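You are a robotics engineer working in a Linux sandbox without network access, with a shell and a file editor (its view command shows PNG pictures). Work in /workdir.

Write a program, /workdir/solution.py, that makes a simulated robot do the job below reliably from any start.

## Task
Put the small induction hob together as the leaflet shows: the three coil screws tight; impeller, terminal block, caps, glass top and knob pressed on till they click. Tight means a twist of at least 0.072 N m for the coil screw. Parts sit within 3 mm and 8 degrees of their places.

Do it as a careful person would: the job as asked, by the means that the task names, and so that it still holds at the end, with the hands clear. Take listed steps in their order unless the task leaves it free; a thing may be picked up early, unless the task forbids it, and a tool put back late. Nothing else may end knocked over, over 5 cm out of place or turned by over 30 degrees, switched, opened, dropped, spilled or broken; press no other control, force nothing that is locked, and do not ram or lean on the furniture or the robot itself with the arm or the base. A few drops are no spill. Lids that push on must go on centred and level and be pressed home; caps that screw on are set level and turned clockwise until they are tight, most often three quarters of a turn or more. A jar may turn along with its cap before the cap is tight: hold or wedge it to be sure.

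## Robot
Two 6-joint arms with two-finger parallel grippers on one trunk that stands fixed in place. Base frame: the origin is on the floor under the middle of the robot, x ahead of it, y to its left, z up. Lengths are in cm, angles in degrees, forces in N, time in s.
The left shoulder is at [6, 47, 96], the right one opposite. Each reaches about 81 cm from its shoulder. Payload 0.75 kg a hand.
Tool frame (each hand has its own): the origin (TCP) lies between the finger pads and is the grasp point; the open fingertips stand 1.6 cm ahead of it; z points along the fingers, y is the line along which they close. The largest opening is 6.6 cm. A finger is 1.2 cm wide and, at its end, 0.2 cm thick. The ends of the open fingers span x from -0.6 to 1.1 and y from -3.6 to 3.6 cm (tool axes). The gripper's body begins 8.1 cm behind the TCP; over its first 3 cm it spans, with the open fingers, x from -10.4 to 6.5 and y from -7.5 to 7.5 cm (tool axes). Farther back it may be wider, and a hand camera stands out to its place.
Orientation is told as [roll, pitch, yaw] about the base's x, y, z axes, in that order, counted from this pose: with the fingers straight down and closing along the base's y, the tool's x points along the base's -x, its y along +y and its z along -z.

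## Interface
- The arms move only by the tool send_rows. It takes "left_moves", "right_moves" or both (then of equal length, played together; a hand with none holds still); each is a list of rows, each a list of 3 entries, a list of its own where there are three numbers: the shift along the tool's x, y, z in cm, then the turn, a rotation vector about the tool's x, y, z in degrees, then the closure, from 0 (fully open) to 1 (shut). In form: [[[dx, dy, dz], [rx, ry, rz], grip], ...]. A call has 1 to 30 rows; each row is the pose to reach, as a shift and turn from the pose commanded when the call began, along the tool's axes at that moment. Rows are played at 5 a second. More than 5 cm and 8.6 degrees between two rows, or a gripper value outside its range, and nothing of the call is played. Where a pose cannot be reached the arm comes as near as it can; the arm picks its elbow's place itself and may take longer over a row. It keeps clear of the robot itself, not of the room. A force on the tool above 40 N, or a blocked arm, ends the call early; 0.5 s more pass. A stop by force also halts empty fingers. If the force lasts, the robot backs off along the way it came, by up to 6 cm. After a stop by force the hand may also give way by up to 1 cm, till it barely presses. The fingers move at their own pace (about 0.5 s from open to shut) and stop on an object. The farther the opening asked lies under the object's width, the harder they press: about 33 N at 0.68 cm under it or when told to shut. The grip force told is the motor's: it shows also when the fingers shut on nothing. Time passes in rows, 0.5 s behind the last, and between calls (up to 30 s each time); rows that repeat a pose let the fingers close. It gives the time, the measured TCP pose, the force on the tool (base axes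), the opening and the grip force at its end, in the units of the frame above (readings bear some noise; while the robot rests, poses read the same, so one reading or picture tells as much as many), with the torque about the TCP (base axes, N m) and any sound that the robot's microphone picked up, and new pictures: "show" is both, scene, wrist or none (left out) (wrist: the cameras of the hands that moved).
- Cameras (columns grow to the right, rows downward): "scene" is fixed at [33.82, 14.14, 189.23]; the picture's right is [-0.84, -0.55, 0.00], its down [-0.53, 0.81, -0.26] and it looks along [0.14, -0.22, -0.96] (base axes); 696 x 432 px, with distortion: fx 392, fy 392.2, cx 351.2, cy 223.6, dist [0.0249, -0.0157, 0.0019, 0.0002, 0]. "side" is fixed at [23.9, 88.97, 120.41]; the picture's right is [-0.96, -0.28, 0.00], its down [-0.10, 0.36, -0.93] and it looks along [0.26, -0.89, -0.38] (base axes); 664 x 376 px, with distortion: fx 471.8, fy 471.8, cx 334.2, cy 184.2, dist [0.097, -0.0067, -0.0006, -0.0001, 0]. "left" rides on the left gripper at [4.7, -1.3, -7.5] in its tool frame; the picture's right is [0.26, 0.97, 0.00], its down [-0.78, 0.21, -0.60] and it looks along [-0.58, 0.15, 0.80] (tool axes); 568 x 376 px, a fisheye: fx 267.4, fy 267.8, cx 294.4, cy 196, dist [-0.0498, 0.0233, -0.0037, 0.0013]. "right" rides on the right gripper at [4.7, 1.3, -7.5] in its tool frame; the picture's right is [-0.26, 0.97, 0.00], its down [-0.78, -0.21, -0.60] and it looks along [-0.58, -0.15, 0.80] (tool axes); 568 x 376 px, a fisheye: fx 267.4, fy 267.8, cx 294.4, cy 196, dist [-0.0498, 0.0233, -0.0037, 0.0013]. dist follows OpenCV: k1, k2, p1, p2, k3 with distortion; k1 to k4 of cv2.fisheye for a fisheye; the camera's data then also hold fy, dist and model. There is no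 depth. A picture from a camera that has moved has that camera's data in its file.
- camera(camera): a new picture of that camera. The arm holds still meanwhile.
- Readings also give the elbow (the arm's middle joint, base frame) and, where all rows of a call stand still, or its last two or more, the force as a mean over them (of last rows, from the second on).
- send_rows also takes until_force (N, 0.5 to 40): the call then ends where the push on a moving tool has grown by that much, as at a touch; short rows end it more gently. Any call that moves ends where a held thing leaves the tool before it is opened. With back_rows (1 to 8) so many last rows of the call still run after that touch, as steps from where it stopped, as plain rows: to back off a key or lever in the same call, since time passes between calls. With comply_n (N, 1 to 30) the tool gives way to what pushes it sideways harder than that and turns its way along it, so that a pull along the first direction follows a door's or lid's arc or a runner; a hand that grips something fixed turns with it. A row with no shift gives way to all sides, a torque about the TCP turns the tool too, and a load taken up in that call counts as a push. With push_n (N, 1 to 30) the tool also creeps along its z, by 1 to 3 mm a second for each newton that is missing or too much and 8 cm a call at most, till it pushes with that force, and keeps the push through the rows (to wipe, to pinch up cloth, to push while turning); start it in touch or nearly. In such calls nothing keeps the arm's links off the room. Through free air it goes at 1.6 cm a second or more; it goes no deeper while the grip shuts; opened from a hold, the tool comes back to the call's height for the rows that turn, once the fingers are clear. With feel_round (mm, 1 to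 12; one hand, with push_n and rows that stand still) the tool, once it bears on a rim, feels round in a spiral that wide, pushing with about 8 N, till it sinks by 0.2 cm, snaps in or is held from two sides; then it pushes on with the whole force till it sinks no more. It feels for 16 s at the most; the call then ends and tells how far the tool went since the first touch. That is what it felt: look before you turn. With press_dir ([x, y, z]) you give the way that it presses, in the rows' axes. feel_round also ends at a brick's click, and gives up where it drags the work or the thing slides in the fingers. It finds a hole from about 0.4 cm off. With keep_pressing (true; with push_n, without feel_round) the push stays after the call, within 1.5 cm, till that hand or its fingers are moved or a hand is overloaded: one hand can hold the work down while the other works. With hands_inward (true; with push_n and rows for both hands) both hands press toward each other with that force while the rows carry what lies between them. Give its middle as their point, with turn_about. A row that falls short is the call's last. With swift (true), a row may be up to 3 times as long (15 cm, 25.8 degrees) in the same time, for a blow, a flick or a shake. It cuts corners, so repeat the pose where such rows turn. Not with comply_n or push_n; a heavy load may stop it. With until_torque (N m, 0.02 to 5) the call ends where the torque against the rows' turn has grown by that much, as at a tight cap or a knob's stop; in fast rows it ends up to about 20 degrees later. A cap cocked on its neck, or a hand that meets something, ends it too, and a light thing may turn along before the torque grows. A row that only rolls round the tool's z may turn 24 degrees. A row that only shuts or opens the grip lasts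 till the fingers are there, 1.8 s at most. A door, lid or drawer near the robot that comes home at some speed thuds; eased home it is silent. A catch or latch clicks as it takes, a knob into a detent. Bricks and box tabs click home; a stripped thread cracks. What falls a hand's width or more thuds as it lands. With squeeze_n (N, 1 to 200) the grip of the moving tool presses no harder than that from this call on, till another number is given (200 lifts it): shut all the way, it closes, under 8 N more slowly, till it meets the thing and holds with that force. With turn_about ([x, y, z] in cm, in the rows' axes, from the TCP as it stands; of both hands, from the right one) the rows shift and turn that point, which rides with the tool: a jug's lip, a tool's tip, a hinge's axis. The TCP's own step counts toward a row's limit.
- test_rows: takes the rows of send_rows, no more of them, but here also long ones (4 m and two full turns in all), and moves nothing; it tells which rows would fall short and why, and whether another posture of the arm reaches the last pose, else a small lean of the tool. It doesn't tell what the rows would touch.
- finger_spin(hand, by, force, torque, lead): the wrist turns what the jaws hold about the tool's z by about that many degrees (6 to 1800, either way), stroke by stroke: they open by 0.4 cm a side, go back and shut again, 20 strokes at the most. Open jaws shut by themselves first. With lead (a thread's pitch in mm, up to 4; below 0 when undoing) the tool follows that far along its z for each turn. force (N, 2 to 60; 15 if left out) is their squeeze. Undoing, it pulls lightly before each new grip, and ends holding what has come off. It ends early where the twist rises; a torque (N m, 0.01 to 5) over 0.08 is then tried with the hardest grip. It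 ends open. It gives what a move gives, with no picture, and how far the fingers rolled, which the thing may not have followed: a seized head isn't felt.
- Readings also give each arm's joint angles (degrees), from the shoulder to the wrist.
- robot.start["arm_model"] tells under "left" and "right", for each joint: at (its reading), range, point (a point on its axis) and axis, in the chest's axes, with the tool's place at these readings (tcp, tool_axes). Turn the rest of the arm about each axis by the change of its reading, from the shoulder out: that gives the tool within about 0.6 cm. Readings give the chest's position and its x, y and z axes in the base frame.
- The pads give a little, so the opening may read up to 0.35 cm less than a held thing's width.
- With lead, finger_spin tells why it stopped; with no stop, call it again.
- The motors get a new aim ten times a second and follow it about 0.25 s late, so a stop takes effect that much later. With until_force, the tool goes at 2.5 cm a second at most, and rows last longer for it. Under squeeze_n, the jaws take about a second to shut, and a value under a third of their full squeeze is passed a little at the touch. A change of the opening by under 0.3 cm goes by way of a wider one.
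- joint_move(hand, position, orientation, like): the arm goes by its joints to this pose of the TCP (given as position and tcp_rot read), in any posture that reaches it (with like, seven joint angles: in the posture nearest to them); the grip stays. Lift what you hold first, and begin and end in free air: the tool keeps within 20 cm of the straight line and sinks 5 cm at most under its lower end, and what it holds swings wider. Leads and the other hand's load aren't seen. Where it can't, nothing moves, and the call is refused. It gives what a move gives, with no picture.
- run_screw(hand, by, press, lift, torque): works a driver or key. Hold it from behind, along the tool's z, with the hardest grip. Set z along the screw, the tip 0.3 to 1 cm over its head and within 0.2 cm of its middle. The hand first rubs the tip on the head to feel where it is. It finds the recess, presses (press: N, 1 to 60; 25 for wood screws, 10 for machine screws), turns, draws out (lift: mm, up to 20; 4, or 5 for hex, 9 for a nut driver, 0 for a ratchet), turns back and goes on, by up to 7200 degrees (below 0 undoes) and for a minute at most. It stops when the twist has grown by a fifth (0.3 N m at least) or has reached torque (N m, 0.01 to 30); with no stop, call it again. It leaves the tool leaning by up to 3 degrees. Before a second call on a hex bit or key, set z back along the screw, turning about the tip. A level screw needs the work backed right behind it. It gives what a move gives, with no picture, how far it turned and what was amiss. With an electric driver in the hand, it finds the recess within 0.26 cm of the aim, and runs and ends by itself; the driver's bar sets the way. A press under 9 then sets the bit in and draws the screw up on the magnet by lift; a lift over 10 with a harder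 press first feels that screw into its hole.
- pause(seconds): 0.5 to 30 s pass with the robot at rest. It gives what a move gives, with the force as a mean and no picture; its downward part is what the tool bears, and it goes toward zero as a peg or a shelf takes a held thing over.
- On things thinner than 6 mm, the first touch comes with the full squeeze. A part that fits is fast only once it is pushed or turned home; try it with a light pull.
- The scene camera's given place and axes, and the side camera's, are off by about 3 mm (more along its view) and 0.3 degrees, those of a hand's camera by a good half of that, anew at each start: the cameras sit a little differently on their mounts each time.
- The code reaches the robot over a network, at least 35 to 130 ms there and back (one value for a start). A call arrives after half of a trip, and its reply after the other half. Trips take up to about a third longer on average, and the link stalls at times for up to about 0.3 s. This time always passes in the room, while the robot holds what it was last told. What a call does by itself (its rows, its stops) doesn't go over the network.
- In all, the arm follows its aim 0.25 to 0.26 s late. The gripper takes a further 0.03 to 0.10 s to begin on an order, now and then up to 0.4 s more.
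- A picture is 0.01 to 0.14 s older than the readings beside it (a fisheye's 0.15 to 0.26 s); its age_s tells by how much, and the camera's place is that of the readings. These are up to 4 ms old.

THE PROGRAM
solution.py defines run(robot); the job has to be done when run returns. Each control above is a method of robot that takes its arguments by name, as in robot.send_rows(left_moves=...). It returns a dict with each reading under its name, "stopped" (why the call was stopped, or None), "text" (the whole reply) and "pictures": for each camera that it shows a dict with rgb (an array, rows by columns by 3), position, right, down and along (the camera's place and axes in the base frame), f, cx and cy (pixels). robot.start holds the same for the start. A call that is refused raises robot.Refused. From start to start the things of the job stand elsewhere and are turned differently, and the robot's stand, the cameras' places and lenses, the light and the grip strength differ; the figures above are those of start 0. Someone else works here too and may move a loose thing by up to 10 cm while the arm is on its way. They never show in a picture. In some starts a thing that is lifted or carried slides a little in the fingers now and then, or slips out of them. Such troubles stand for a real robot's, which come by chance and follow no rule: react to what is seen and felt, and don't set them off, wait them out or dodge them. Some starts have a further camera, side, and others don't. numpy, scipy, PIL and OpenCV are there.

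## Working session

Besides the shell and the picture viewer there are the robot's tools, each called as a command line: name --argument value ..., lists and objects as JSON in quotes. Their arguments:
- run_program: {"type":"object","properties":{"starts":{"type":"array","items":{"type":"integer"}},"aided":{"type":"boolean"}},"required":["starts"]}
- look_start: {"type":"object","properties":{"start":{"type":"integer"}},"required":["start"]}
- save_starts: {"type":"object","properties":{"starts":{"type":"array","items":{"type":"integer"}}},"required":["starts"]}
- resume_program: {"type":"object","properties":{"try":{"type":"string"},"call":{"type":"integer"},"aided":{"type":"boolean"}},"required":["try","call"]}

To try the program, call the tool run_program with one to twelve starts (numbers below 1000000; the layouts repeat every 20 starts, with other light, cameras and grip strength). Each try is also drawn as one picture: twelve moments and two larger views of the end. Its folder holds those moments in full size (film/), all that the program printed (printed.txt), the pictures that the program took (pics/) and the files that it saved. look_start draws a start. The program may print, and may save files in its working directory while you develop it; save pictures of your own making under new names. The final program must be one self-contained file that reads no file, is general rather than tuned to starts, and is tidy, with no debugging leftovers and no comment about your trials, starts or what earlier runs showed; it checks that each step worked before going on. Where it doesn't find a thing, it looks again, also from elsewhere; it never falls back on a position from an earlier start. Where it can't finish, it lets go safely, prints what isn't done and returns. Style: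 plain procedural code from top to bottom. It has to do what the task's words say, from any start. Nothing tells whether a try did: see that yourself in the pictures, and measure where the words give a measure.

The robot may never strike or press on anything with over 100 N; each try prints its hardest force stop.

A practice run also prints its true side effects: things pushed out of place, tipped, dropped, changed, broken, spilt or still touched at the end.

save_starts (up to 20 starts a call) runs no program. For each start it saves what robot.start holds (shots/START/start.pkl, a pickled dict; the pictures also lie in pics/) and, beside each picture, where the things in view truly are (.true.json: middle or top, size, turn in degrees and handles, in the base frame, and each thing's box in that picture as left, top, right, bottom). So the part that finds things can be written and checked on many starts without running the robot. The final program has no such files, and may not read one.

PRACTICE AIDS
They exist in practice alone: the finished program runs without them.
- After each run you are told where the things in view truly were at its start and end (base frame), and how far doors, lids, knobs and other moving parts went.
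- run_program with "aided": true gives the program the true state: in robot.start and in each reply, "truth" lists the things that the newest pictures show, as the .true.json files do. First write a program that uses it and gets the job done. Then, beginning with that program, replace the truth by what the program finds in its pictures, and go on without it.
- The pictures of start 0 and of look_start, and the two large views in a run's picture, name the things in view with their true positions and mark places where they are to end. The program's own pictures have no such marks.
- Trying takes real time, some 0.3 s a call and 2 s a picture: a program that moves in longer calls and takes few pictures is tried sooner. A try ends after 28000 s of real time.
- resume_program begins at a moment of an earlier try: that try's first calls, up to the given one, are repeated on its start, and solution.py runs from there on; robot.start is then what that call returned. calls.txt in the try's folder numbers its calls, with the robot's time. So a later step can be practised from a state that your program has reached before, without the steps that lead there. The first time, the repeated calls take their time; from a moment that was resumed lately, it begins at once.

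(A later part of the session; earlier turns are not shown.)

```bash
cd /workdir && cat src/c_arm* src/d_vision*
```

```text
# ----------------------------------------------------------------------------
# Arms: kinematics, errors of the readings, and moves through the joints' friction
# ----------------------------------------------------------------------------

UPPER_ARM = (5.955, 0.0, 30.0)
FOREARM = 30.0
HAND = 19.97
REACH = 59.6
DOWN = np.diag([-1.0, 1.0, -1.0, 1.0])
FINGERTIP = np.array([0.32, 0.0, 1.58])

# Lead of the command over the reading, for a joint that turns back and one that turns on,
# and its growth as the arm stretches out.
LEAD = np.array([[-0.2, -1.45, -0.85, -0.2, -0.2, -0.3], [0.2, -0.1, 0.1, 0.2, 0.15, 0.3]])
LEAD_GROWTH = np.array([[0, -0.95, -0.35, 0, 0, 0], [0, -0.2, 0.15, 0, 0, 0]])

# N cm per degree that a joint is held back from its command.
STIFFNESS = np.array([140, 420, 460, 55, 100, 30])

arms = {}
link = SimpleNamespace(robot=None, time=0.0, clicks=0)


class Setback(Exception):
    """A step did not come off."""


def forward(arm, q):
    elbow = shift(*arm.shoulder) @ turn(z=q[0]) @ turn(y=q[1]) @ shift(*UPPER_ARM) @ turn(y=q[2])
    return elbow @ shift(z=FOREARM) @ turn(z=q[3]) @ turn(y=q[4]) @ turn(z=q[5]) @ shift(z=HAND)


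def wrist_of(arm, pose):
    """The wrist's place at true poses of the tool, counted from the shoulder."""
    return pose[..., :3, 3] - HAND * pose[..., :3, 2] - arm.shoulder - arm.errors[6:9]


def joints_for(arm, pose):
    wrist, upper = pose[:3, 3] - HAND * pose[:3, 2] - arm.shoulder, norm(UPPER_ARM)
    crank = bearing(UPPER_ARM[::-2])
    cosine = (wrist @ wrist - upper ** 2 - FOREARM ** 2) / (2 * upper * FOREARM)
    bend = np.degrees(np.arccos(np.clip(cosine, -1, 1)))
    waist = bearing(wrist)
    pitch = bearing((wrist[2], norm(wrist[:2]))) - bearing(polar(FOREARM, bend) + (upper, 0))
    hand = (turn(z=waist) @ turn(y=pitch + bend)).T @ pose
    return np.array([waist, pitch - crank, bend + crank, bearing(hand[:, 2]), tilt_of(hand),
                     bearing((-hand[2, 0], hand[2, 1]))])


def true_pose(arm, q):
    """Where the tool truly is at these joint readings."""
    return shift(*arm.errors[6:9]) @ forward(arm, q + arm.errors[:6])


def reading_for(arm, pose):
    """The joint readings at which the tool truly has this pose."""
    return joints_for(arm, shift(*-arm.errors[6:9]) @ pose) - arm.errors[:6]


def within_reach(arm, pose):
    """The pose, drawn toward the shoulder as far as it has to be."""
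    wrist = wrist_of(arm, pose)
    excess = norm(wrist[:2]) - np.sqrt(REACH ** 2 - wrist[2] ** 2)
    return shift(*polar(-max(excess, 0), bearing(wrist))) @ pose


def tip_of(pose):
    return pose[..., :3, :3] @ FINGERTIP + pose[..., :3, 3]


def pose_read(reply, hand):
    pose = shift(*reply[hand + "_position"])
    pose[:3, :3] = Rotation.from_euler("xyz", reply[hand + "_tcp_rot"], degrees=True).as_matrix()
    return pose @ DOWN


def take_readings(reply):
    link.time = reply["time"]
    link.clicks += "click" in reply["text"]
    for hand, arm in arms.items():
        arm.q = joints_for(arm, pose_read(reply, hand))
        arm.pose = true_pose(arm, arm.q)
        arm.gap = reply[hand + "_finger_gap"]
        arm.grip_force = reply[hand + "_gripper_force"]
        arm.force = np.array(reply.get(hand + "_mean force", reply[hand + "_ft_force"]))


def connect(robot):
    link.robot = robot
    for hand in ("left", "right"):
        shoulder = np.round(robot.start["chest position"], 1) + robot.start["arm_model"][hand]["point"][1]
        arms[hand] = SimpleNamespace(name=hand, shoulder=shoulder, errors=np.zeros(15), grip=0.0, load=np.zeros(3),
                                     command=None, lead_fix=np.zeros((2, 6)),
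                                     mount=inv(pose_read(robot.start, hand)) @ given_pose(robot.start["pictures"][hand]))
    take_readings(robot.start)


def lead_to(arm, q):
    """The joint command that brings the arm to these readings against its friction and its load."""
    arm.edge = np.clip(arm.edge + (q - arm.aim) / 0.06, 0, 1)
    arm.aim = q
    stretch = (norm(wrist_of(arm, forward(arm, q))[:2]) - 35) / 20
    back, on = LEAD + stretch * LEAD_GROWTH + arm.lead_fix
    command = q + back + (on - back) * arm.edge
    if arm.load.any():
        levers = np.degrees([tip_of(forward(arm, q + step)) - tip_of(forward(arm, q)) for step in np.eye(6)])
        command += levers @ arm.load / STIFFNESS
    return command


def regain(arm):
    """Make the commanded pose known again, as it is not at first and after a stop."""
    if arm.command is None:
        arm.aim, arm.edge = arm.q, np.full(6, 0.5)
        command = forward(arm, lead_to(arm, arm.q))
        angles = Rotation.from_matrix((command @ DOWN)[:3, :3]).as_euler("xyz", degrees=True)
        take_readings(link.robot.joint_move(hand=arm.name, position=command[:3, 3].tolist(), orientation=angles.tolist()))
        arm.command = command


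def aimed(arm):
    """The true pose that the arm was last sent to."""
    regain(arm)
    return true_pose(arm, arm.aim)


def follow(paths, **options):
    """Play lists of true poses, about one row each, with one hand or both; gives the last reply."""
    moving = [arms[hand] for hand in paths]
    for arm in moving:
        regain(arm)
    rows = [[arm.command for arm in moving]]
    for poses in zip(*paths.values()):
        last = rows[-1]
        steps = np.array([six_of(inv(start) @ forward(arm, lead_to(arm, reading_for(arm, pose))))
                          for arm, start, pose in zip(moving, last, poses)])
        count = int((norm(steps.reshape(-1, 2, 3), axis=2) / (4.7, 8.3)).max()) + 1
        rows += [[start @ nudge(step * (i + 1) / count) for start, step in zip(last, steps)] for i in range(count)]
    for chunk in np.array_split(rows[1:], np.ceil((len(rows) - 1) / 24)):
        moves = {}
        for arm, poses in zip(moving, chunk.swapaxes(0, 1)):
            steps = [six_of(inv(arm.command) @ pose).round(2) for pose in poses]
            moves[arm.name + "_moves"] = [[step[:3].tolist(), step[3:].tolist(), arm.grip] for step in steps]
            arm.command = arm.command @ nudge(steps[-1])
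        reply = link.robot.send_rows(**moves, **options)
        take_readings(reply)
        if reply["stopped"] or "out of reach" in reply["text"]:
            for arm in moving:
                arm.command = None
            raise Setback(reply["stopped"] or "out of reach")
    return reply


def easing(length):
    """Shares of a way that is so many full rows long, with ever shorter rows at its end."""
    left, step = [0.0], 0.08
    while left[-1] + 1.2 * step < length:
        left.append(left[-1] + step)
        step = min(2.3 * step, 1)
    return 1 - np.array(left[::-1]) / max(length, 1e-6)


def way_between(arm, start, goal, step):
    """Poses along which the wrist goes straight and its roll stays clear of the stops."""
    ends = []
    for end in (start, goal):
        heading = bearing(wrist_of(arm, end))
        lean = polar(tilt_of(end @ DOWN), bearing(end[:, 2]) - 90)
        yaw = yaw_of(turn(*-lean) @ end @ DOWN)
        ends.append(np.r_[carry(end, (0, 0, -HAND)), lean, heading + wrap(yaw - heading)])
    change = ends[1] - ends[0]
    shares = easing(max(norm((goal - start)[:3, 3]) / step, norm(change[3:]) / 7.5))
    return [shift(*v[:3]) @ turn(*v[3:5]) @ turn(z=v[5]) @ DOWN @ shift(z=HAND) for v in ends[0] + shares[:, None] * change]


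def go(arm, pose, step=3.0):
    follow({arm.name: way_between(arm, aimed(arm), pose, step)})


def go_through(stops, step=3.0):
    """Take one hand or both, in step, through equally many poses."""
    paths = {hand: [aimed(arms[hand])] for hand in stops}
    for goals in zip(*stops.values()):
        ways = [way_between(arms[hand], paths[hand][-1], goal, step) for hand, goal in zip(stops, goals)]
        count = max(map(len, ways))
        for hand, way in zip(stops, ways):
            paths[hand] += way + way[-1:] * (count - len(way))
    follow({hand: path[1:] for hand, path in paths.items()})


def stay(arm, rows=1, **options):
    return follow({arm.name: [aimed(arm)] * rows}, **options)


def miss(arm, pose):
    """How far the fingertips are from where this pose has them."""
    return tip_of(arm.pose) - tip_of(pose)


def learn_lead(arm):
    """After a move through free air: correct the lead by what the joints fell short."""
    short = np.clip(arm.aim - arm.q, -0.8, 0.8)
    arm.lead_fix = np.clip(0.97 * arm.lead_fix + short * (0.2 + 0.4 * np.array([1 - arm.edge, arm.edge])), -1.5, 1.5)
    arm.aim = arm.q


def settle(arm, pose, tolerance=0.06, step=1.5):
    """Go to a pose in free air and correct till the readings agree."""
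    go(arm, pose, step)
    for attempt in range(10):
        if norm(miss(arm, pose) * (1, 1, 0.6)) < tolerance * (1 + attempt / 8):
            break
        learn_lead(arm)
        go(arm, pose)


def closure(gap):
    return float(np.clip(1 - gap / 6.58, 0, 1))


def set_gap(hands, gap, force=200):
    for arm in hands:
        arm.grip = closure(gap)
    follow({arm.name: [aimed(arm)] * 2 for arm in hands}, squeeze_n=force)


def hand_at(tip, yaw, lean=0.0):
    """Tool pose with the fingertips at a point, its camera facing along yaw, leaning that way."""
    return shift(*tip) @ turn(z=yaw) @ turn(y=-lean) @ DOWN @ shift(*-FINGERTIP)


# ----------------------------------------------------------------------------
# Pictures: cameras, edges, and fitting shapes to them
# ----------------------------------------------------------------------------

# Sections of a finger in the tool's frame: z, least and most x, least and most y beyond the opening.
FINGER = np.array([[1.58, -0.2, 0.85, 0, 0.25], [-3.0, -1.12, 1.95, 0, 1.96], [-4.0, -1.4, 2.3, -0.1, 2.5],
                   [-4.5, -1.6, 3.1, -0.2, 3.2], [-5.5, -1.9, 3.7, -0.4, 3.6]])

# How far each error of an arm may lie off: its joints, its stand, the camera's place and turn.
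ERROR_SPREAD = np.array([0.7, 0.6, 0.5, 2.3, 1.7, 2.6, 0.5, 0.3, 0.25] + [0.17] * 3 + [0.2] * 3)

# How far a thing that stands on the board may lie off: shift and turn.
FLAT = np.array([0.3, 0.3, 0.02, 0.01, 0.01, 3])


def finger_sections(gap, heights):
    """Corner points of both fingers, by side, height and corner."""
    bounds = [np.interp(-heights, -FINGER[:, 0], column) for column in FINGER.T[1:]]
    corners = np.array([[x, gap / 2 + y, heights] for x in bounds[:2] for y in bounds[2:]]).transpose(2, 0, 1)
    return np.array([corners, corners * (1, -1, 1)])


def given_pose(picture):
    pose = shift(*picture["position"])
    pose[:3, :3] = Rotation.from_matrix(np.transpose([picture[key] for key in ("right", "down", "along")])).as_matrix()
    return pose


def place_view(view):
    """Set a hand camera's pose by its arm's readings and errors."""
    errors = view.arm.errors
    view.tool.pose = true_pose(view.arm, view.q)
    view.pose = view.tool.pose @ shift(*errors[9:12]) @ view.arm.mount @ turn(*errors[12:])


def project(view, points):
    lens, k = view.lens, view.lens["dist"]
    x, y, z = np.moveaxis(carry(inv(view.pose), points), -1, 0)
    if lens["model"] == "fisheye":
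        radius = np.hypot(x, y) + 1e-9
        angle = np.arctan2(radius, z)
        scale = angle * np.polyval([*k[::-1], 1], angle * angle) / radius
        u, v = x * scale, y * scale
    else:
        x, y = x / z, y / z
        square = x * x + y * y
        scale = np.polyval([k[4], k[1], k[0], 1], np.minimum(square, 2))
        u = x * scale + 2 * k[2] * x * y + k[3] * (square + 2 * x * x)
        v = y * scale + 2 * k[3] * x * y + k[2] * (square + 2 * y * y)
    return np.stack([lens["f"] * u + lens["cx"], lens["fy"] * v + lens["cy"]], -1)


def sample(image, pixels, method=cv2.INTER_LINEAR):
    return cv2.remap(image, pixels.astype(np.float32), None, method)


def mask_view(view):
    """Mark the pixels that show neither the picture's rim nor the fingers."""
    rows, columns = np.indices(view.image.shape[:2])
    free = np.ones(rows.shape, np.uint8)
    if view.arm:
        free[np.hypot(columns - view.lens["cx"], rows - view.lens["cy"]) > 1.02 * view.lens["f"]] = 0
        for finger in project(view, carry(view.tool.pose, finger_sections(view.gap + 0.2, np.linspace(1.8, -8, 21)))):
            for pair in zip(finger, finger[1:]):
                cv2.fillConvexPoly(free, cv2.convexHull(np.vstack(pair).round().astype(np.int32)), 0)
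    view.free = cv2.erode(free, np.ones((5, 5)), borderValue=0).astype(np.float32)


def view_of(picture, arm=None):
    image = cv2.GaussianBlur(np.asarray(picture["rgb"], np.float32) / 128, (0, 0), 0.6)
    view = SimpleNamespace(lens=picture, image=image, arm=arm, pose=given_pose(picture),
                           slopes=[cv2.Scharr(image, -1, 1, 0) / 32, cv2.Scharr(image, -1, 0, 1) / 32])
    if arm:
        view.q, view.gap, view.tool = arm.q, arm.gap, SimpleNamespace()
        place_view(view)
    mask_view(view)
    return view


def look(arm=None):
    """A new picture from a hand's camera or, with no arm, from the scene camera."""
    if arm:
        return view_of(stay(arm, show="wrist")["pictures"][arm.name], arm)
    return view_of(link.robot.camera(camera="scene")["pictures"]["scene"])


def sighting(view, thing, others=()):
    """A view, a thing, and those of its edges that the view should show."""
    eye = carry(inv(thing.pose), view.pose[:3, 3])
    edges = edges_of(thing.shape, eye)
    edges = edges[sample(view.free, project(view, carry(thing.pose, edges[None, :, :3])))[0] > 0.9]
    edges = edges[~hidden_by(thing.shape, edges[:, :3], eye, -0.03)]
    for other in others:
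        if other is not thing:
            to_other = inv(other.pose) @ thing.pose
            edges = edges[~hidden_by(other.shape, carry(to_other, edges[:, :3]), carry(to_other, eye), -0.03)]
    return view, thing, edges


def finger_sighting(view):
    """The edges of the open fingers, which tell how the camera sits on the hand."""
    edges = []
    for side in (1, -1):
        inner = view.gap / 2 + 0.105
        for start, end, count in (((0.845, inner + 0.03, 1.895), (1.91, inner + 1.86, -3), 25),
                                  ((-0.205, inner, 1.895), (-1.12, inner, -3), 25),
                                  ((0, inner, 1.895), (0.845, inner, 1.895), 7)):
            start, end = np.array([start, end]) * (1, side, 1)
            edges += [[*(start + share * (end - start)), *(end - start) / count] for share in np.linspace(0.04, 0.8, count)]
    return view, view.tool, np.array(edges)


def edge_offsets(view, thing, edges, width):
    """For each edge point: pixels moved per nudge of the thing, pixels to the picture's edge, support, weight."""
    points = edges[:, :3]
    pixels = project(view, carry(thing.pose, points[:, None] + 1e-3 * np.eye(4, 3)))
    per_shift = (pixels[:, :3] - pixels[:, 3:]) * 1e3
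    along = np.einsum("nij,ni->nj", per_shift, edges[:, 3:])
    length = norm(along, axis=1) + 1e-9
    across = along[:, ::-1] * (1, -1) / length[:, None]
    per_shift = np.einsum("nij,nj->ni", per_shift, across)
    steps = np.arange(-round(2.5 * width + 1), round(2.5 * width + 1) + 0.1, 0.5)
    line = pixels[:, 3:] + steps[:, None] * across[:, None]
    by_column, by_row = (sample(slope, line, cv2.INTER_CUBIC) for slope in view.slopes)
    a, b = across.T[:, :, None, None]
    strength = ((by_column * a + by_row * b) ** 2).sum(-1)
    clean = np.maximum(strength - 3 * ((by_row * a - by_column * b) ** 2).sum(-1), 0)
    if thing is not getattr(view, "tool", None):
        clean *= sample(view.free, line)
    before, here, after, clean = strength[:, :-2], strength[:, 1:-1], strength[:, 2:], clean[:, 1:-1]
    peak = (here > before) & (here >= after)
    place = steps[1:-1] + peak * 0.25 * (before - after) / np.minimum(before + after - 2 * here, -1e-12)
    share = peak * clean / (clean + 0.025 ** 2) * np.exp(-0.5 * (place / width) ** 2)
    support = np.minimum(share.sum(1), 1)
    share *= np.sqrt(clean)
    offset = (share * place).sum(1) / (share.sum(1) + 1e-12)
    return np.c_[per_shift, np.radians(np.cross(points, per_shift))], offset, support, np.minimum(length / 4, 1)


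def support_of(sightings):
    """The share of the expected edges that the pictures do show."""
    found = expected = 0.0
    for view, thing, edges in sightings:
        if len(edges):
            _, _, support, weight = edge_offsets(view, thing, edges, 1.2)
            found, expected = found + support @ weight, expected + weight.sum()
    return found / (expected + 1)


def adjust(sightings, arrange, spread, widths, start=0.0):
    """Find the numbers, each near zero by its spread, for which arrange() lays the edges onto the pictures."""
    sightings = [entry for entry in sightings if len(entry[2])]
    stiffness = np.asarray(spread, float) ** -2
    numbers = start + 0 * stiffness
    trials = []
    for change in 1e-4 * np.eye(len(numbers) + 1, len(numbers)):
        arrange(numbers + change)
        trials.append([inv(view.pose) @ thing.pose for view, thing, _ in sightings])
    trials = np.reshape(trials, (len(trials), -1, 4, 4))
    nudges = 1e4 * (inv(trials[-1]) @ trials[:-1])[..., [0, 1, 2, 2, 0, 1], [3, 3, 3, 1, 2, 0]]
    nudges[..., 3:] = np.degrees(nudges[..., 3:])
    for width in widths:
        normal, pull = np.diag(stiffness), -numbers * stiffness
        for i, entry in enumerate(sightings):
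            per_nudge, offset, support, weight = edge_offsets(*entry, width)
            per_number = per_nudge @ nudges[:, i].T
            weight = weight * support / (support + 0.3) / (0.5 + width) ** 2
            normal += per_number.T @ (per_number * weight[:, None])
            pull += per_number.T @ (offset * weight)
        numbers += np.linalg.solve(normal, pull)
        arrange(numbers)
    return numbers


def refit(thing, views, spread, others=(), widths=(3, 2.5, 2, 1.5, 1.2, 1, 1)):
    """Correct a thing's pose by the pictures; gives the support for it."""
    start = thing.pose

    def arrange(numbers):
        thing.pose = start @ nudge(numbers)

    sightings = [sighting(view, thing, others) for view in views]
    adjust(sightings, arrange, spread, widths)
    return support_of(sightings)


def grid_of(corner, counts, cell):
    """Points of a level grid."""
    return np.dstack([*np.indices(counts), np.zeros(counts)]) * cell + corner


def plan_view(views, grid, z):
    """What the views show at a level: edges (their doubled direction, as two numbers) and colour."""
    points = grid + (0, 0, z)
    total, weights = 0.0, 1e-3
    for view in views:
        pixels = project(view, points)
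        distance = norm(points - view.pose[:3, 3], axis=-1)
        weight = (sample(view.free, pixels) * ((view.pose[2, 3] - z) / distance) ** 4).astype(np.float32)[..., None]
        colour = sample(view.image, pixels)
        smooth = cv2.GaussianBlur(colour, (0, 0), 0.7)
        edge = ((cv2.Scharr(smooth, -1, 0, 1) + 1j * cv2.Scharr(smooth, -1, 1, 0)) ** 2).sum(-1) / 32 ** 2
        edge /= abs(edge) + 0.08 ** 2
        total, weights = total + weight * np.dstack([edge.real, edge.imag, colour]), weights + weight
    return total / weights


def match(shape, views, middle, reach, yaws, cell):
    """Score a level shape by its top edges at every cell within reach of the middle, for each yaw."""
    above = np.array([0.0, 0.0, 1e3])
    edges = edges_of([solid._replace(use=solid.use.replace("s", "")) for solid in shape], above)
    edges = edges[~hidden_by(shape, edges[:, :3], above, -0.03)]
    lengths = np.cumsum(norm(edges[:, 3:], axis=1))
    edges = edges[np.searchsorted(lengths, np.arange(0, lengths[-1], max(cell, lengths[-1] / 250)))]
    rim = int(norm(edges[:, :2], axis=1).max() / cell) + 2
    nx, ny = (np.ones(2) * reach / cell).astype(int)
    half = np.array([nx, ny]) + rim
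    grid = grid_of((*(middle[:2] - half * cell), 0), 2 * half + 1, cell)
    levels = (edges[:, 2] / cell).round().astype(int)
    plans = {level: plan_view(views, grid, middle[2] + level * cell).transpose(2, 0, 1).copy() for level in set(levels)}
    scores = np.zeros((len(yaws), 2 * nx + 1, 2 * ny + 1), np.float32)
    for score, yaw in zip(scores, yaws):
        corners = (carry(turn(z=yaw), edges[:, :3])[:, :2] / cell).round().astype(int) + rim
        for (i, j), level, (a, b) in zip(corners, levels, polar(-1, 2 * (bearing(edges[:, 3:].T) + yaw)).T.tolist()):
            window = plans[level][:, i:i + 2 * nx + 1, j:j + 2 * ny + 1]
            score += a * window[0] + b * window[1]
    return scores / len(edges), grid[rim:-rim, rim:-rim] + (0, 0, middle[2])


def best_match(shape, views, middle, reach, yaws, cell):
    scores, places = match(shape, views, middle, reach, yaws, cell)
    k, i, j = np.unravel_index(scores.argmax(), scores.shape)
    return scores[k, i, j], shift(*places[i, j]) @ turn(z=yaws[k])
```

```bash
cd /workdir && cat src/a_math* src/b_solids* src/b2_kit*
```

```text
import itertools
from collections import namedtuple
from types import SimpleNamespace

import cv2
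import numpy as np
from scipy.optimize import least_squares
from scipy.spatial.distance import cdist
from scipy.spatial.transform import Rotation

# ----------------------------------------------------------------------------
# Poses (4 x 4 matrices; centimetres and degrees throughout)
# ----------------------------------------------------------------------------

inv = np.linalg.inv
norm = np.linalg.norm


def shift(x=0.0, y=0.0, z=0.0):
    pose = np.eye(4)
    pose[:3, 3] = x, y, z
    return pose


def turn(x=0.0, y=0.0, z=0.0):
    """Rotation by a rotation vector."""
    pose = np.eye(4)
    pose[:3, :3] = cv2.Rodrigues(np.radians([x, y, z]))[0]
    return pose


def nudge(six):
    """Pose from a shift and a rotation vector."""
    pose = turn(*six[3:])
    pose[:3, 3] = six[:3]
    return pose


def six_of(pose):
    """Shift and rotation vector of a pose."""
    return np.r_[pose[:3, 3], Rotation.from_matrix(pose[:3, :3]).as_rotvec(degrees=True)]


def carry(pose, points):
    return np.asarray(points, float) @ pose[:3, :3].T + pose[:3, 3]


def wrap(angle, period=360.0):
    return (angle + period / 2) % period - period / 2


def bearing(vector):
    return np.degrees(np.arctan2(vector[1], vector[0]))


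def yaw_of(pose):
    return np.degrees(np.arctan2(pose[1, 0] - pose[0, 1], pose[0, 0] + pose[1, 1]))


def tilt_of(pose):
    return np.degrees(np.arccos(np.clip(pose[2, 2], -1, 1)))


def polar(radius, angle):
    return radius * np.array([np.cos(np.radians(angle)), np.sin(np.radians(angle))])


# ----------------------------------------------------------------------------
# Shapes: upright prisms with rounded corners
# ----------------------------------------------------------------------------

# use: which edges show (t top, b bottom, s sides) and whether it hides what is behind it (o)
Solid = namedtuple("Solid", "x y hx hy corner z0 z1 yaw use")


def block(x, y, hx, hy, z0, z1, use="tbso", corner=0.0, yaw=0.0):
    return Solid(x, y, hx, hy, corner, z0, z1, yaw, use)


def drum(x, y, radius, z0, z1, use="tbso"):
    return Solid(x, y, radius, radius, radius, z0, z1, 0.0, use)


def circle(x, y, radius, z):
    return drum(x, y, radius, z, z, "t")


def spacing(solid):
    return min(max((solid.hx + solid.hy) / 18, 0.07), 0.6)


OUTLINES = {}


def outline(solid):
    """Points round a solid's plan, in order, and their outward normals."""
    if solid not in OUTLINES:
        step = spacing(solid)
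        points, normals = [], []
        for side in range(4):
            out, along = polar(1, 90 * side), polar(1, 90 * side + 90)
            depth, half = (solid.hy, solid.hx) if side % 2 else (solid.hx, solid.hy)
            flat = half - solid.corner
            count = int(round(2 * flat / step))
            for i in range(count):
                points.append(out * depth + along * flat * ((2 * i + 1) / count - 1))
                normals.append(out)
            count = int(round(solid.corner * np.pi / 2 / step))
            for i in range(count):
                normals.append(polar(1, 90 * (side + (i + 0.5) / count)))
                points.append(out * (depth - solid.corner) + along * flat + normals[-1] * solid.corner)
        spin = turn(z=solid.yaw)[:2, :2]
        OUTLINES[solid] = np.array(points) @ spin.T + (solid.x, solid.y), np.array(normals) @ spin.T
    return OUTLINES[solid]


def edges_of(shape, eye):
    """Edges that face the eye, as rows of a point and the stretch of edge round it."""
    rows = []
    for solid in shape:
        if solid.use == "o":
            continue
        points, normals = outline(solid)
        facing = ((eye[:2] - points) * normals).sum(1) > 0
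        along = normals[:, ::-1] * (-1, 1) * spacing(solid)
        for letter, z, whole in (("t", solid.z1, eye[2] > solid.z1), ("b", solid.z0, eye[2] < solid.z0)):
            if letter in solid.use:
                rows.append(np.insert(np.c_[points, along], [2, 4], [z, 0], axis=1)[facing | whole])
        if "s" in solid.use:
            heights = np.arange(solid.z0 + 0.07, solid.z1 - 0.03, 0.1)
            rows.append(np.reshape([[x, y, z, 0, 0, 0.1] for x, y in flanks(solid, eye) for z in heights], (-1, 6)))
    return np.vstack(rows)


def flanks(solid, eye):
    """The two places where the line of sight grazes a solid's plan."""
    spin = turn(z=solid.yaw)[:2, :2]
    local = (eye[:2] - (solid.x, solid.y)) @ spin
    inner = np.array([solid.hx, solid.hy]) - solid.corner
    if norm(np.maximum(abs(local) - inner, 0)) < solid.corner + 0.2:
        return []
    centres = inner * np.array([[1, 1], [1, -1], [-1, 1], [-1, -1]])
    middle = bearing(-local)
    angles = wrap(bearing((centres - local).T) - middle)
    spread = np.degrees(np.arcsin(solid.corner / norm(centres - local, axis=1)))
    places = []
    for sign in (1, -1):
        i = np.argmax(sign * angles + spread)
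        places.append(centres[i] + polar(solid.corner, middle + angles[i] + sign * (spread[i] + 90)))
    return np.array(places) @ spin.T + (solid.x, solid.y)


def hidden_by(shape, points, eye, grow):
    """Which of the points the shape, grown by a margin, hides from the eye."""
    hidden = np.zeros(len(points), bool)
    for solid in shape:
        if "o" not in solid.use:
            continue
        to_solid = turn(z=-solid.yaw) @ shift(-solid.x, -solid.y, -(solid.z0 + solid.z1) / 2)
        start = carry(to_solid, points)
        way = carry(to_solid, eye) - start + 1e-9
        half = np.maximum(np.array([solid.hx, solid.hy, (solid.z1 - solid.z0) / 2]) + grow, 0.01)
        if solid.corner < solid.hx:
            half[:2] -= 0.3 * solid.corner
        a, b = (-half - start) / way, (half - start) / way
        enter, leave = np.minimum(a, b).max(1), np.maximum(a, b).min(1)
        if solid.corner == solid.hx == solid.hy:
            length = (way[:, :2] ** 2).sum(1)
            middle = -(start[:, :2] * way[:, :2]).sum(1) / length
            chord = np.sqrt(np.maximum(middle ** 2 - ((start[:, :2] ** 2).sum(1) - half[0] ** 2) / length, 0))
            enter, leave = np.maximum(enter, middle - chord), np.minimum(leave, middle + chord)
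        hidden |= np.maximum(enter, 0) < np.minimum(leave, 1)
    return hidden


def distance_to(shape, points):
    """Distance of points from a shape, below zero inside it."""
    nearest = np.full(points.shape[:-1], np.inf)
    for solid in shape:
        if "o" in solid.use:
            local = carry(turn(z=-solid.yaw) @ shift(-solid.x, -solid.y, -(solid.z0 + solid.z1) / 2), points)
            x, y, z = np.moveaxis(abs(local), -1, 0)
            plan = corner_distance(x - solid.hx + solid.corner, y - solid.hy + solid.corner) - solid.corner
            nearest = np.minimum(nearest, corner_distance(plan, z - (solid.z1 - solid.z0) / 2))
    return nearest


def corner_distance(a, b):
    return np.hypot(np.maximum(a, 0), np.maximum(b, 0)) + np.minimum(np.maximum(a, b), 0)


# ----------------------------------------------------------------------------
# The kit: each shape stands on its own origin, the way it sits in the hob
# ----------------------------------------------------------------------------

COIL_MIDDLE = np.array([2.3, 0.0])
COIL_ANGLES = (0, 120, 240)
COIL_POSTS = [COIL_MIDDLE + polar(8, angle) for angle in COIL_ANGLES]
MODULE_PEGS = [(7.8, -1.9), (2.2, 9.5)]
STRIP_PEGS = [(-12, 7.7), (-12, -7.7)]
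WALL = SimpleNamespace(x=14.2, y=11.8, top=4.75, bottom=0.9, floor=1.18)

BOARD = [block(0, 0, 19, 45, -1.2, 0, "to")]
BASE = [
    block(0, 0, 14.35, 11.95, WALL.bottom, WALL.top, "t", 1.2),
    block(0, 0, 14.1, 11.65, WALL.top, WALL.top, "t", 0.9),
    block(0, 0, 14.1, 11.65, WALL.bottom, WALL.floor, "to", 0.9),
    *[block(side * WALL.x, 0, 0.15, 11.3, WALL.bottom, WALL.top, "o") for side in (1, -1)],
    *[block(0, side * WALL.y, 13.8, 0.15, WALL.bottom, WALL.top, "o") for side in (1, -1)],
    *[circle(9, -7.5, radius, WALL.floor) for radius in (1.5, 1.78, 2.13, 2.41, 2.78, 3.05)],
    *[drum(*post, 0.65, WALL.floor, 3.58) for post in COIL_POSTS],
    *[circle(*post, 0.22, 3.58) for post in COIL_POSTS],
    *[block(*(post + polar(0.92, angle + side)), 0.52, 0.12, 3.4, 4.2, "to", yaw=angle)
      for post, angle in zip(COIL_POSTS, COIL_ANGLES) for side in (90, -90)],
    *[block(2.3, -7.5 + side * 2.9, 0.52, 0.47, WALL.floor, 2.35) for side in (1, -1)],
    *[drum(x, y, 0.2, 1.2, 1.9, "so") for x, y in ((12, -4.5), (6, -10.5), (11.85, 8.1), (11.85, 5.9))],
    *[drum(x, y, 0.61, WALL.floor, 1.42, "to") for x, y in MODULE_PEGS],
    *[drum(10 - x, y, 0.5, WALL.floor, 1.42, "to") for x, y in MODULE_PEGS],
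    *[drum(x, y, 0.6, WALL.floor, 3.9) for x, y in STRIP_PEGS],
    block(-12, 0, 0.6, 5.5, WALL.floor, 3.9),
]
GLASS = [
    block(-0.1, 0, 14.4, 12, 0.65, 2.55, "tbo", 1.2),
    *[block(0.75, side * 12.8, 2.47, 0.75, 1.2, 2.3, "to", 0.3) for side in (1, -1)],
    circle(*COIL_MIDDLE, 7.25, 2.55), circle(*COIL_MIDDLE, 7.0, 2.55), circle(-12, 5.55, 0.88, 2.55), circle(-12, 2.95, 0.92, 2.55),
    circle(-12, -4.8, 0.48, 2.55), block(-12, -0.6, 0.95, 1.68, 2.55, 2.55, "t"),
]
DRIVER = [block(0, 1.9, 1.7, 1.7, 0, 1.8, "to", 0.8), block(0, -0.7, 1.3, 0.8, 0, 1.8, "to", 0.2),
          block(0, -3.6, 0.22, 2.1, 0, 1.8, "to"), block(0, 1, 1.0, 2.3, 0, 3.5, "o")]
TERMINAL = [block(0, 0, 0.8, 1.8, 0, 1.2), block(0, 0, 0.7, 0.48, 1.2, 1.65),
            circle(0, 1.1, 0.24, 1.2), circle(0, -1.1, 0.24, 1.2)]
FAN_FRAME = [
    block(0, 0, 3.5, 3.5, 0, 0.3, "tbo", 0.4), drum(0, 0, 1.1, 0.3, 0.7), drum(0, 0, 3.3, 0.3, 1.65, "ts"),
    circle(0, 0, 3.03, 1.65), drum(0, 0, 0.2, 0.7, 1.6, "o"), circle(3, 3, 0.25, 0.3), circle(-3, -3, 0.25, 0.3),
    *[block(*polar(3.16, angle), 0.14, 0.85, 0.3, 1.65, "o", yaw=angle) for angle in range(0, 360, 30)],
]
BAFFLE = [block(0, 0, 0.17, 3, 0.8, 2.3, "tso"), block(0, 0, 0.17, 3, 0, 0.8, "o")]
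IMPELLER = [drum(0, 0, 1.2, 0.85, 1.3, "to"), drum(0, 0, 2.8, 0.1, 0.85, "o")]
STRIP = [
    block(0, 0, 1.6, 8.5, 0, 0.12, "to"), block(0, -0.6, 0.7, 1.45, 0.12, 1.4), block(0, -4.8, 0.69, 0.7, 0.12, 0.7),
    drum(0, -4.8, 0.27, 0.7, 3.8, "tso"), drum(0, 5.6, 0.32, 0.12, 0.9, "so"), drum(0, 3.0, 0.32, 0.12, 0.9, "so"),
    circle(0, 7.7, 0.24, 0.12), circle(0, -7.7, 0.24, 0.12),
]
MODULE = [
    block(0, 0, 3.6, 6.5, 0, 0.12, "to"), block(-0.53, -1.2, 2.15, 1.7, 0.12, 1.87),
    block(-1.43, -5, 1.6, 0.7, 0.12, 1.7), block(2.38, 4.4, 0.6, 1.4, 0.12, 1.55), drum(-0.43, 3, 1.28, 0.12, 1.0, "o"),
    circle(2.8, -5.7, 0.24, 0.12), circle(-2.8, 5.7, 0.24, 0.12),
]
CAP = [drum(0, 0, 0.59, 0, 1.08)]
SPRING = [drum(0, 0, 0.55, 0, 1.65)]
COIL = [
    drum(0, 0, 6.7, 0, 0.5, "tbo"), circle(0, 0, 2.3, 0.5), drum(0, 0, 1.5, 0.5, 1.2, "to"), circle(0, 0, 0.85, 1.2),
    *[block(*polar(7.7, angle), 1.2, 0.7, 0, 0.4, "tbo", yaw=angle) for angle in COIL_ANGLES],
    *[circle(*polar(8, angle), 0.24, 0.4) for angle in COIL_ANGLES],
    *[block(*polar(4.5, angle), 2.3, 0.28, 0.5, 0.8, "to", yaw=angle) for angle in range(0, 360, 60)],
]
SCREW = [drum(0, 0, 0.42, 0.85, 1.17), drum(0, 0, 0.2, 0, 0.85, "o")]
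HOLDER = [drum(0, 0, 0.8, 0, 1.5), circle(0, 0, 0.45, 1.5)]
SENSOR = [drum(0, 0, 0.77, 1.05, 1.35), drum(0, 0, 0.35, 0, 1.05, "o")]
KNOB = [drum(0, 0, 1.4, 0, 1.4)]

# Weights on the logarithms of red, green and blue that tell a part's colour from the board's.
PALE, RED, WARM, ANY = (-5, 0, 5), (3, -3, 0), (3, 0, -3), None

# tip: where the fingertips go; yaws: the ways that the hand may face; width and opening: of the jaws.
Grip = namedtuple("Grip", "tip yaws width opening")
ALL_ROUND = range(0, 360, 15)

# period: the turn after which it looks the same (0: round); feet: heights at which it may stand;
# rest: what it is laid out on.
Kind = namedtuple("Kind", "shape period tint grips feet rest", defaults=((), (0,), ()))


def slats(half_length, offset):
    return [block(0, side * offset, half_length, 0.25, -1, 0, "o") for side in (1, -1)]


# In the order in which they are looked for.
KINDS = {
    "glass top": Kind(GLASS, 360, ANY),
    "base": Kind(BASE, 360, ANY),
    "coil": Kind(COIL, 120, ANY, [Grip((0, 0, 0.62), ALL_ROUND, 3.0, 3.8)], (1, 0), slats(7.4, 4.5)),
    "power module": Kind(MODULE, 360, ANY, [Grip((-0.53, -1.2, 0.7), (90, -90), 4.35, 5.3)], (1, 0), slats(2.9, 3.64)),
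    "key strip": Kind(STRIP, 360, ANY, [Grip((0, -0.6, 0.4), (90, -90), 1.4, 2.3)], (1, 0), slats(1.3, 4.76)),
    "fan frame": Kind(FAN_FRAME, 180, WARM, [Grip((*polar(3.13, angle), 0.55), (angle + 90, angle - 90), 0.35, 1.4)
                                             for angle in range(0, 360, 30)]),
    "screwdriver": Kind(DRIVER, 360, ANY),
    "knob": Kind(KNOB, 0, PALE, [Grip((0, 0, 0.4), (0,), 2.9, 3.8)]),
    "impeller": Kind(IMPELLER, 0, PALE, [Grip((0, 0, 0.9), (0,), 2.4, 3.2)]),
    "terminal block": Kind(TERMINAL, 180, WARM, [Grip((0, 0, 0.35), (0, 180), 3.6, 4.5), Grip((0, 0, 0.35), (90, -90), 1.6, 2.4)]),
    "air baffle": Kind(BAFFLE, 180, PALE, [Grip((0, 0, 1.1), (90, -90), 0.3, 1.4)], rest=[block(0, 0, 0.9, 3.8, 0, 0.8, "o")]),
    "sensor holder": Kind(HOLDER, 0, PALE, [Grip((0, 0, 0.85), (0,), 1.6, 2.4)]),
    "heat sensor": Kind(SENSOR, 0, PALE, [Grip((0, 0, 1.0), (0,), 1.55, 2.4)], rest=[block(0, 0, 1.1, 1.1, 0, 0.9, "o")]),
    "cap": Kind(CAP, 0, RED, [Grip((0, 0, 0.3), (0,), 1.15, 1.9)]),
    "spring": Kind(SPRING, 0, PALE, [Grip((0, 0, 0.6), (0,), 1.1, 1.9)]),
    "screw": Kind(SCREW, 0, PALE, [Grip((0, 0, 0.88), (0,), 0.85, 1.6)], rest=[block(0, 0, 1, 1.5, 0, 0.5, "o")]),
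}

# The leaflet's steps inside the base: the part, its seat, and how it is made fast.
STEPS = [
    ("terminal block", (11.85, 7, WALL.floor), "click"),
    ("fan frame", (9, -7.5, WALL.floor), "set"),
    ("air baffle", (2.3, -7.5, WALL.floor), "set"),
    ("impeller", (9, -7.5, WALL.floor + 0.7), "click"),
    ("power module", (5, 3.8, 1.45), "set"),
    ("key strip", (-12, 0, 3.9), "set"),
    *[("cap", (*peg, 4.02), "click") for peg in STRIP_PEGS],
    *[("cap", (*peg, 1.57), "click") for peg in MODULE_PEGS],
    *[("spring", (-12, y, 4.02), "set") for y in (5.6, 3.0)],
    ("coil", (*COIL_MIDDLE, 3.6), "set"),
    *[("screw", (*post, 3.15), "screw") for post in COIL_POSTS[::-1]],
    ("sensor holder", (*COIL_MIDDLE, 4.0), "set"),
    ("heat sensor", (*COIL_MIDDLE, 4.45), "set"),
]
```

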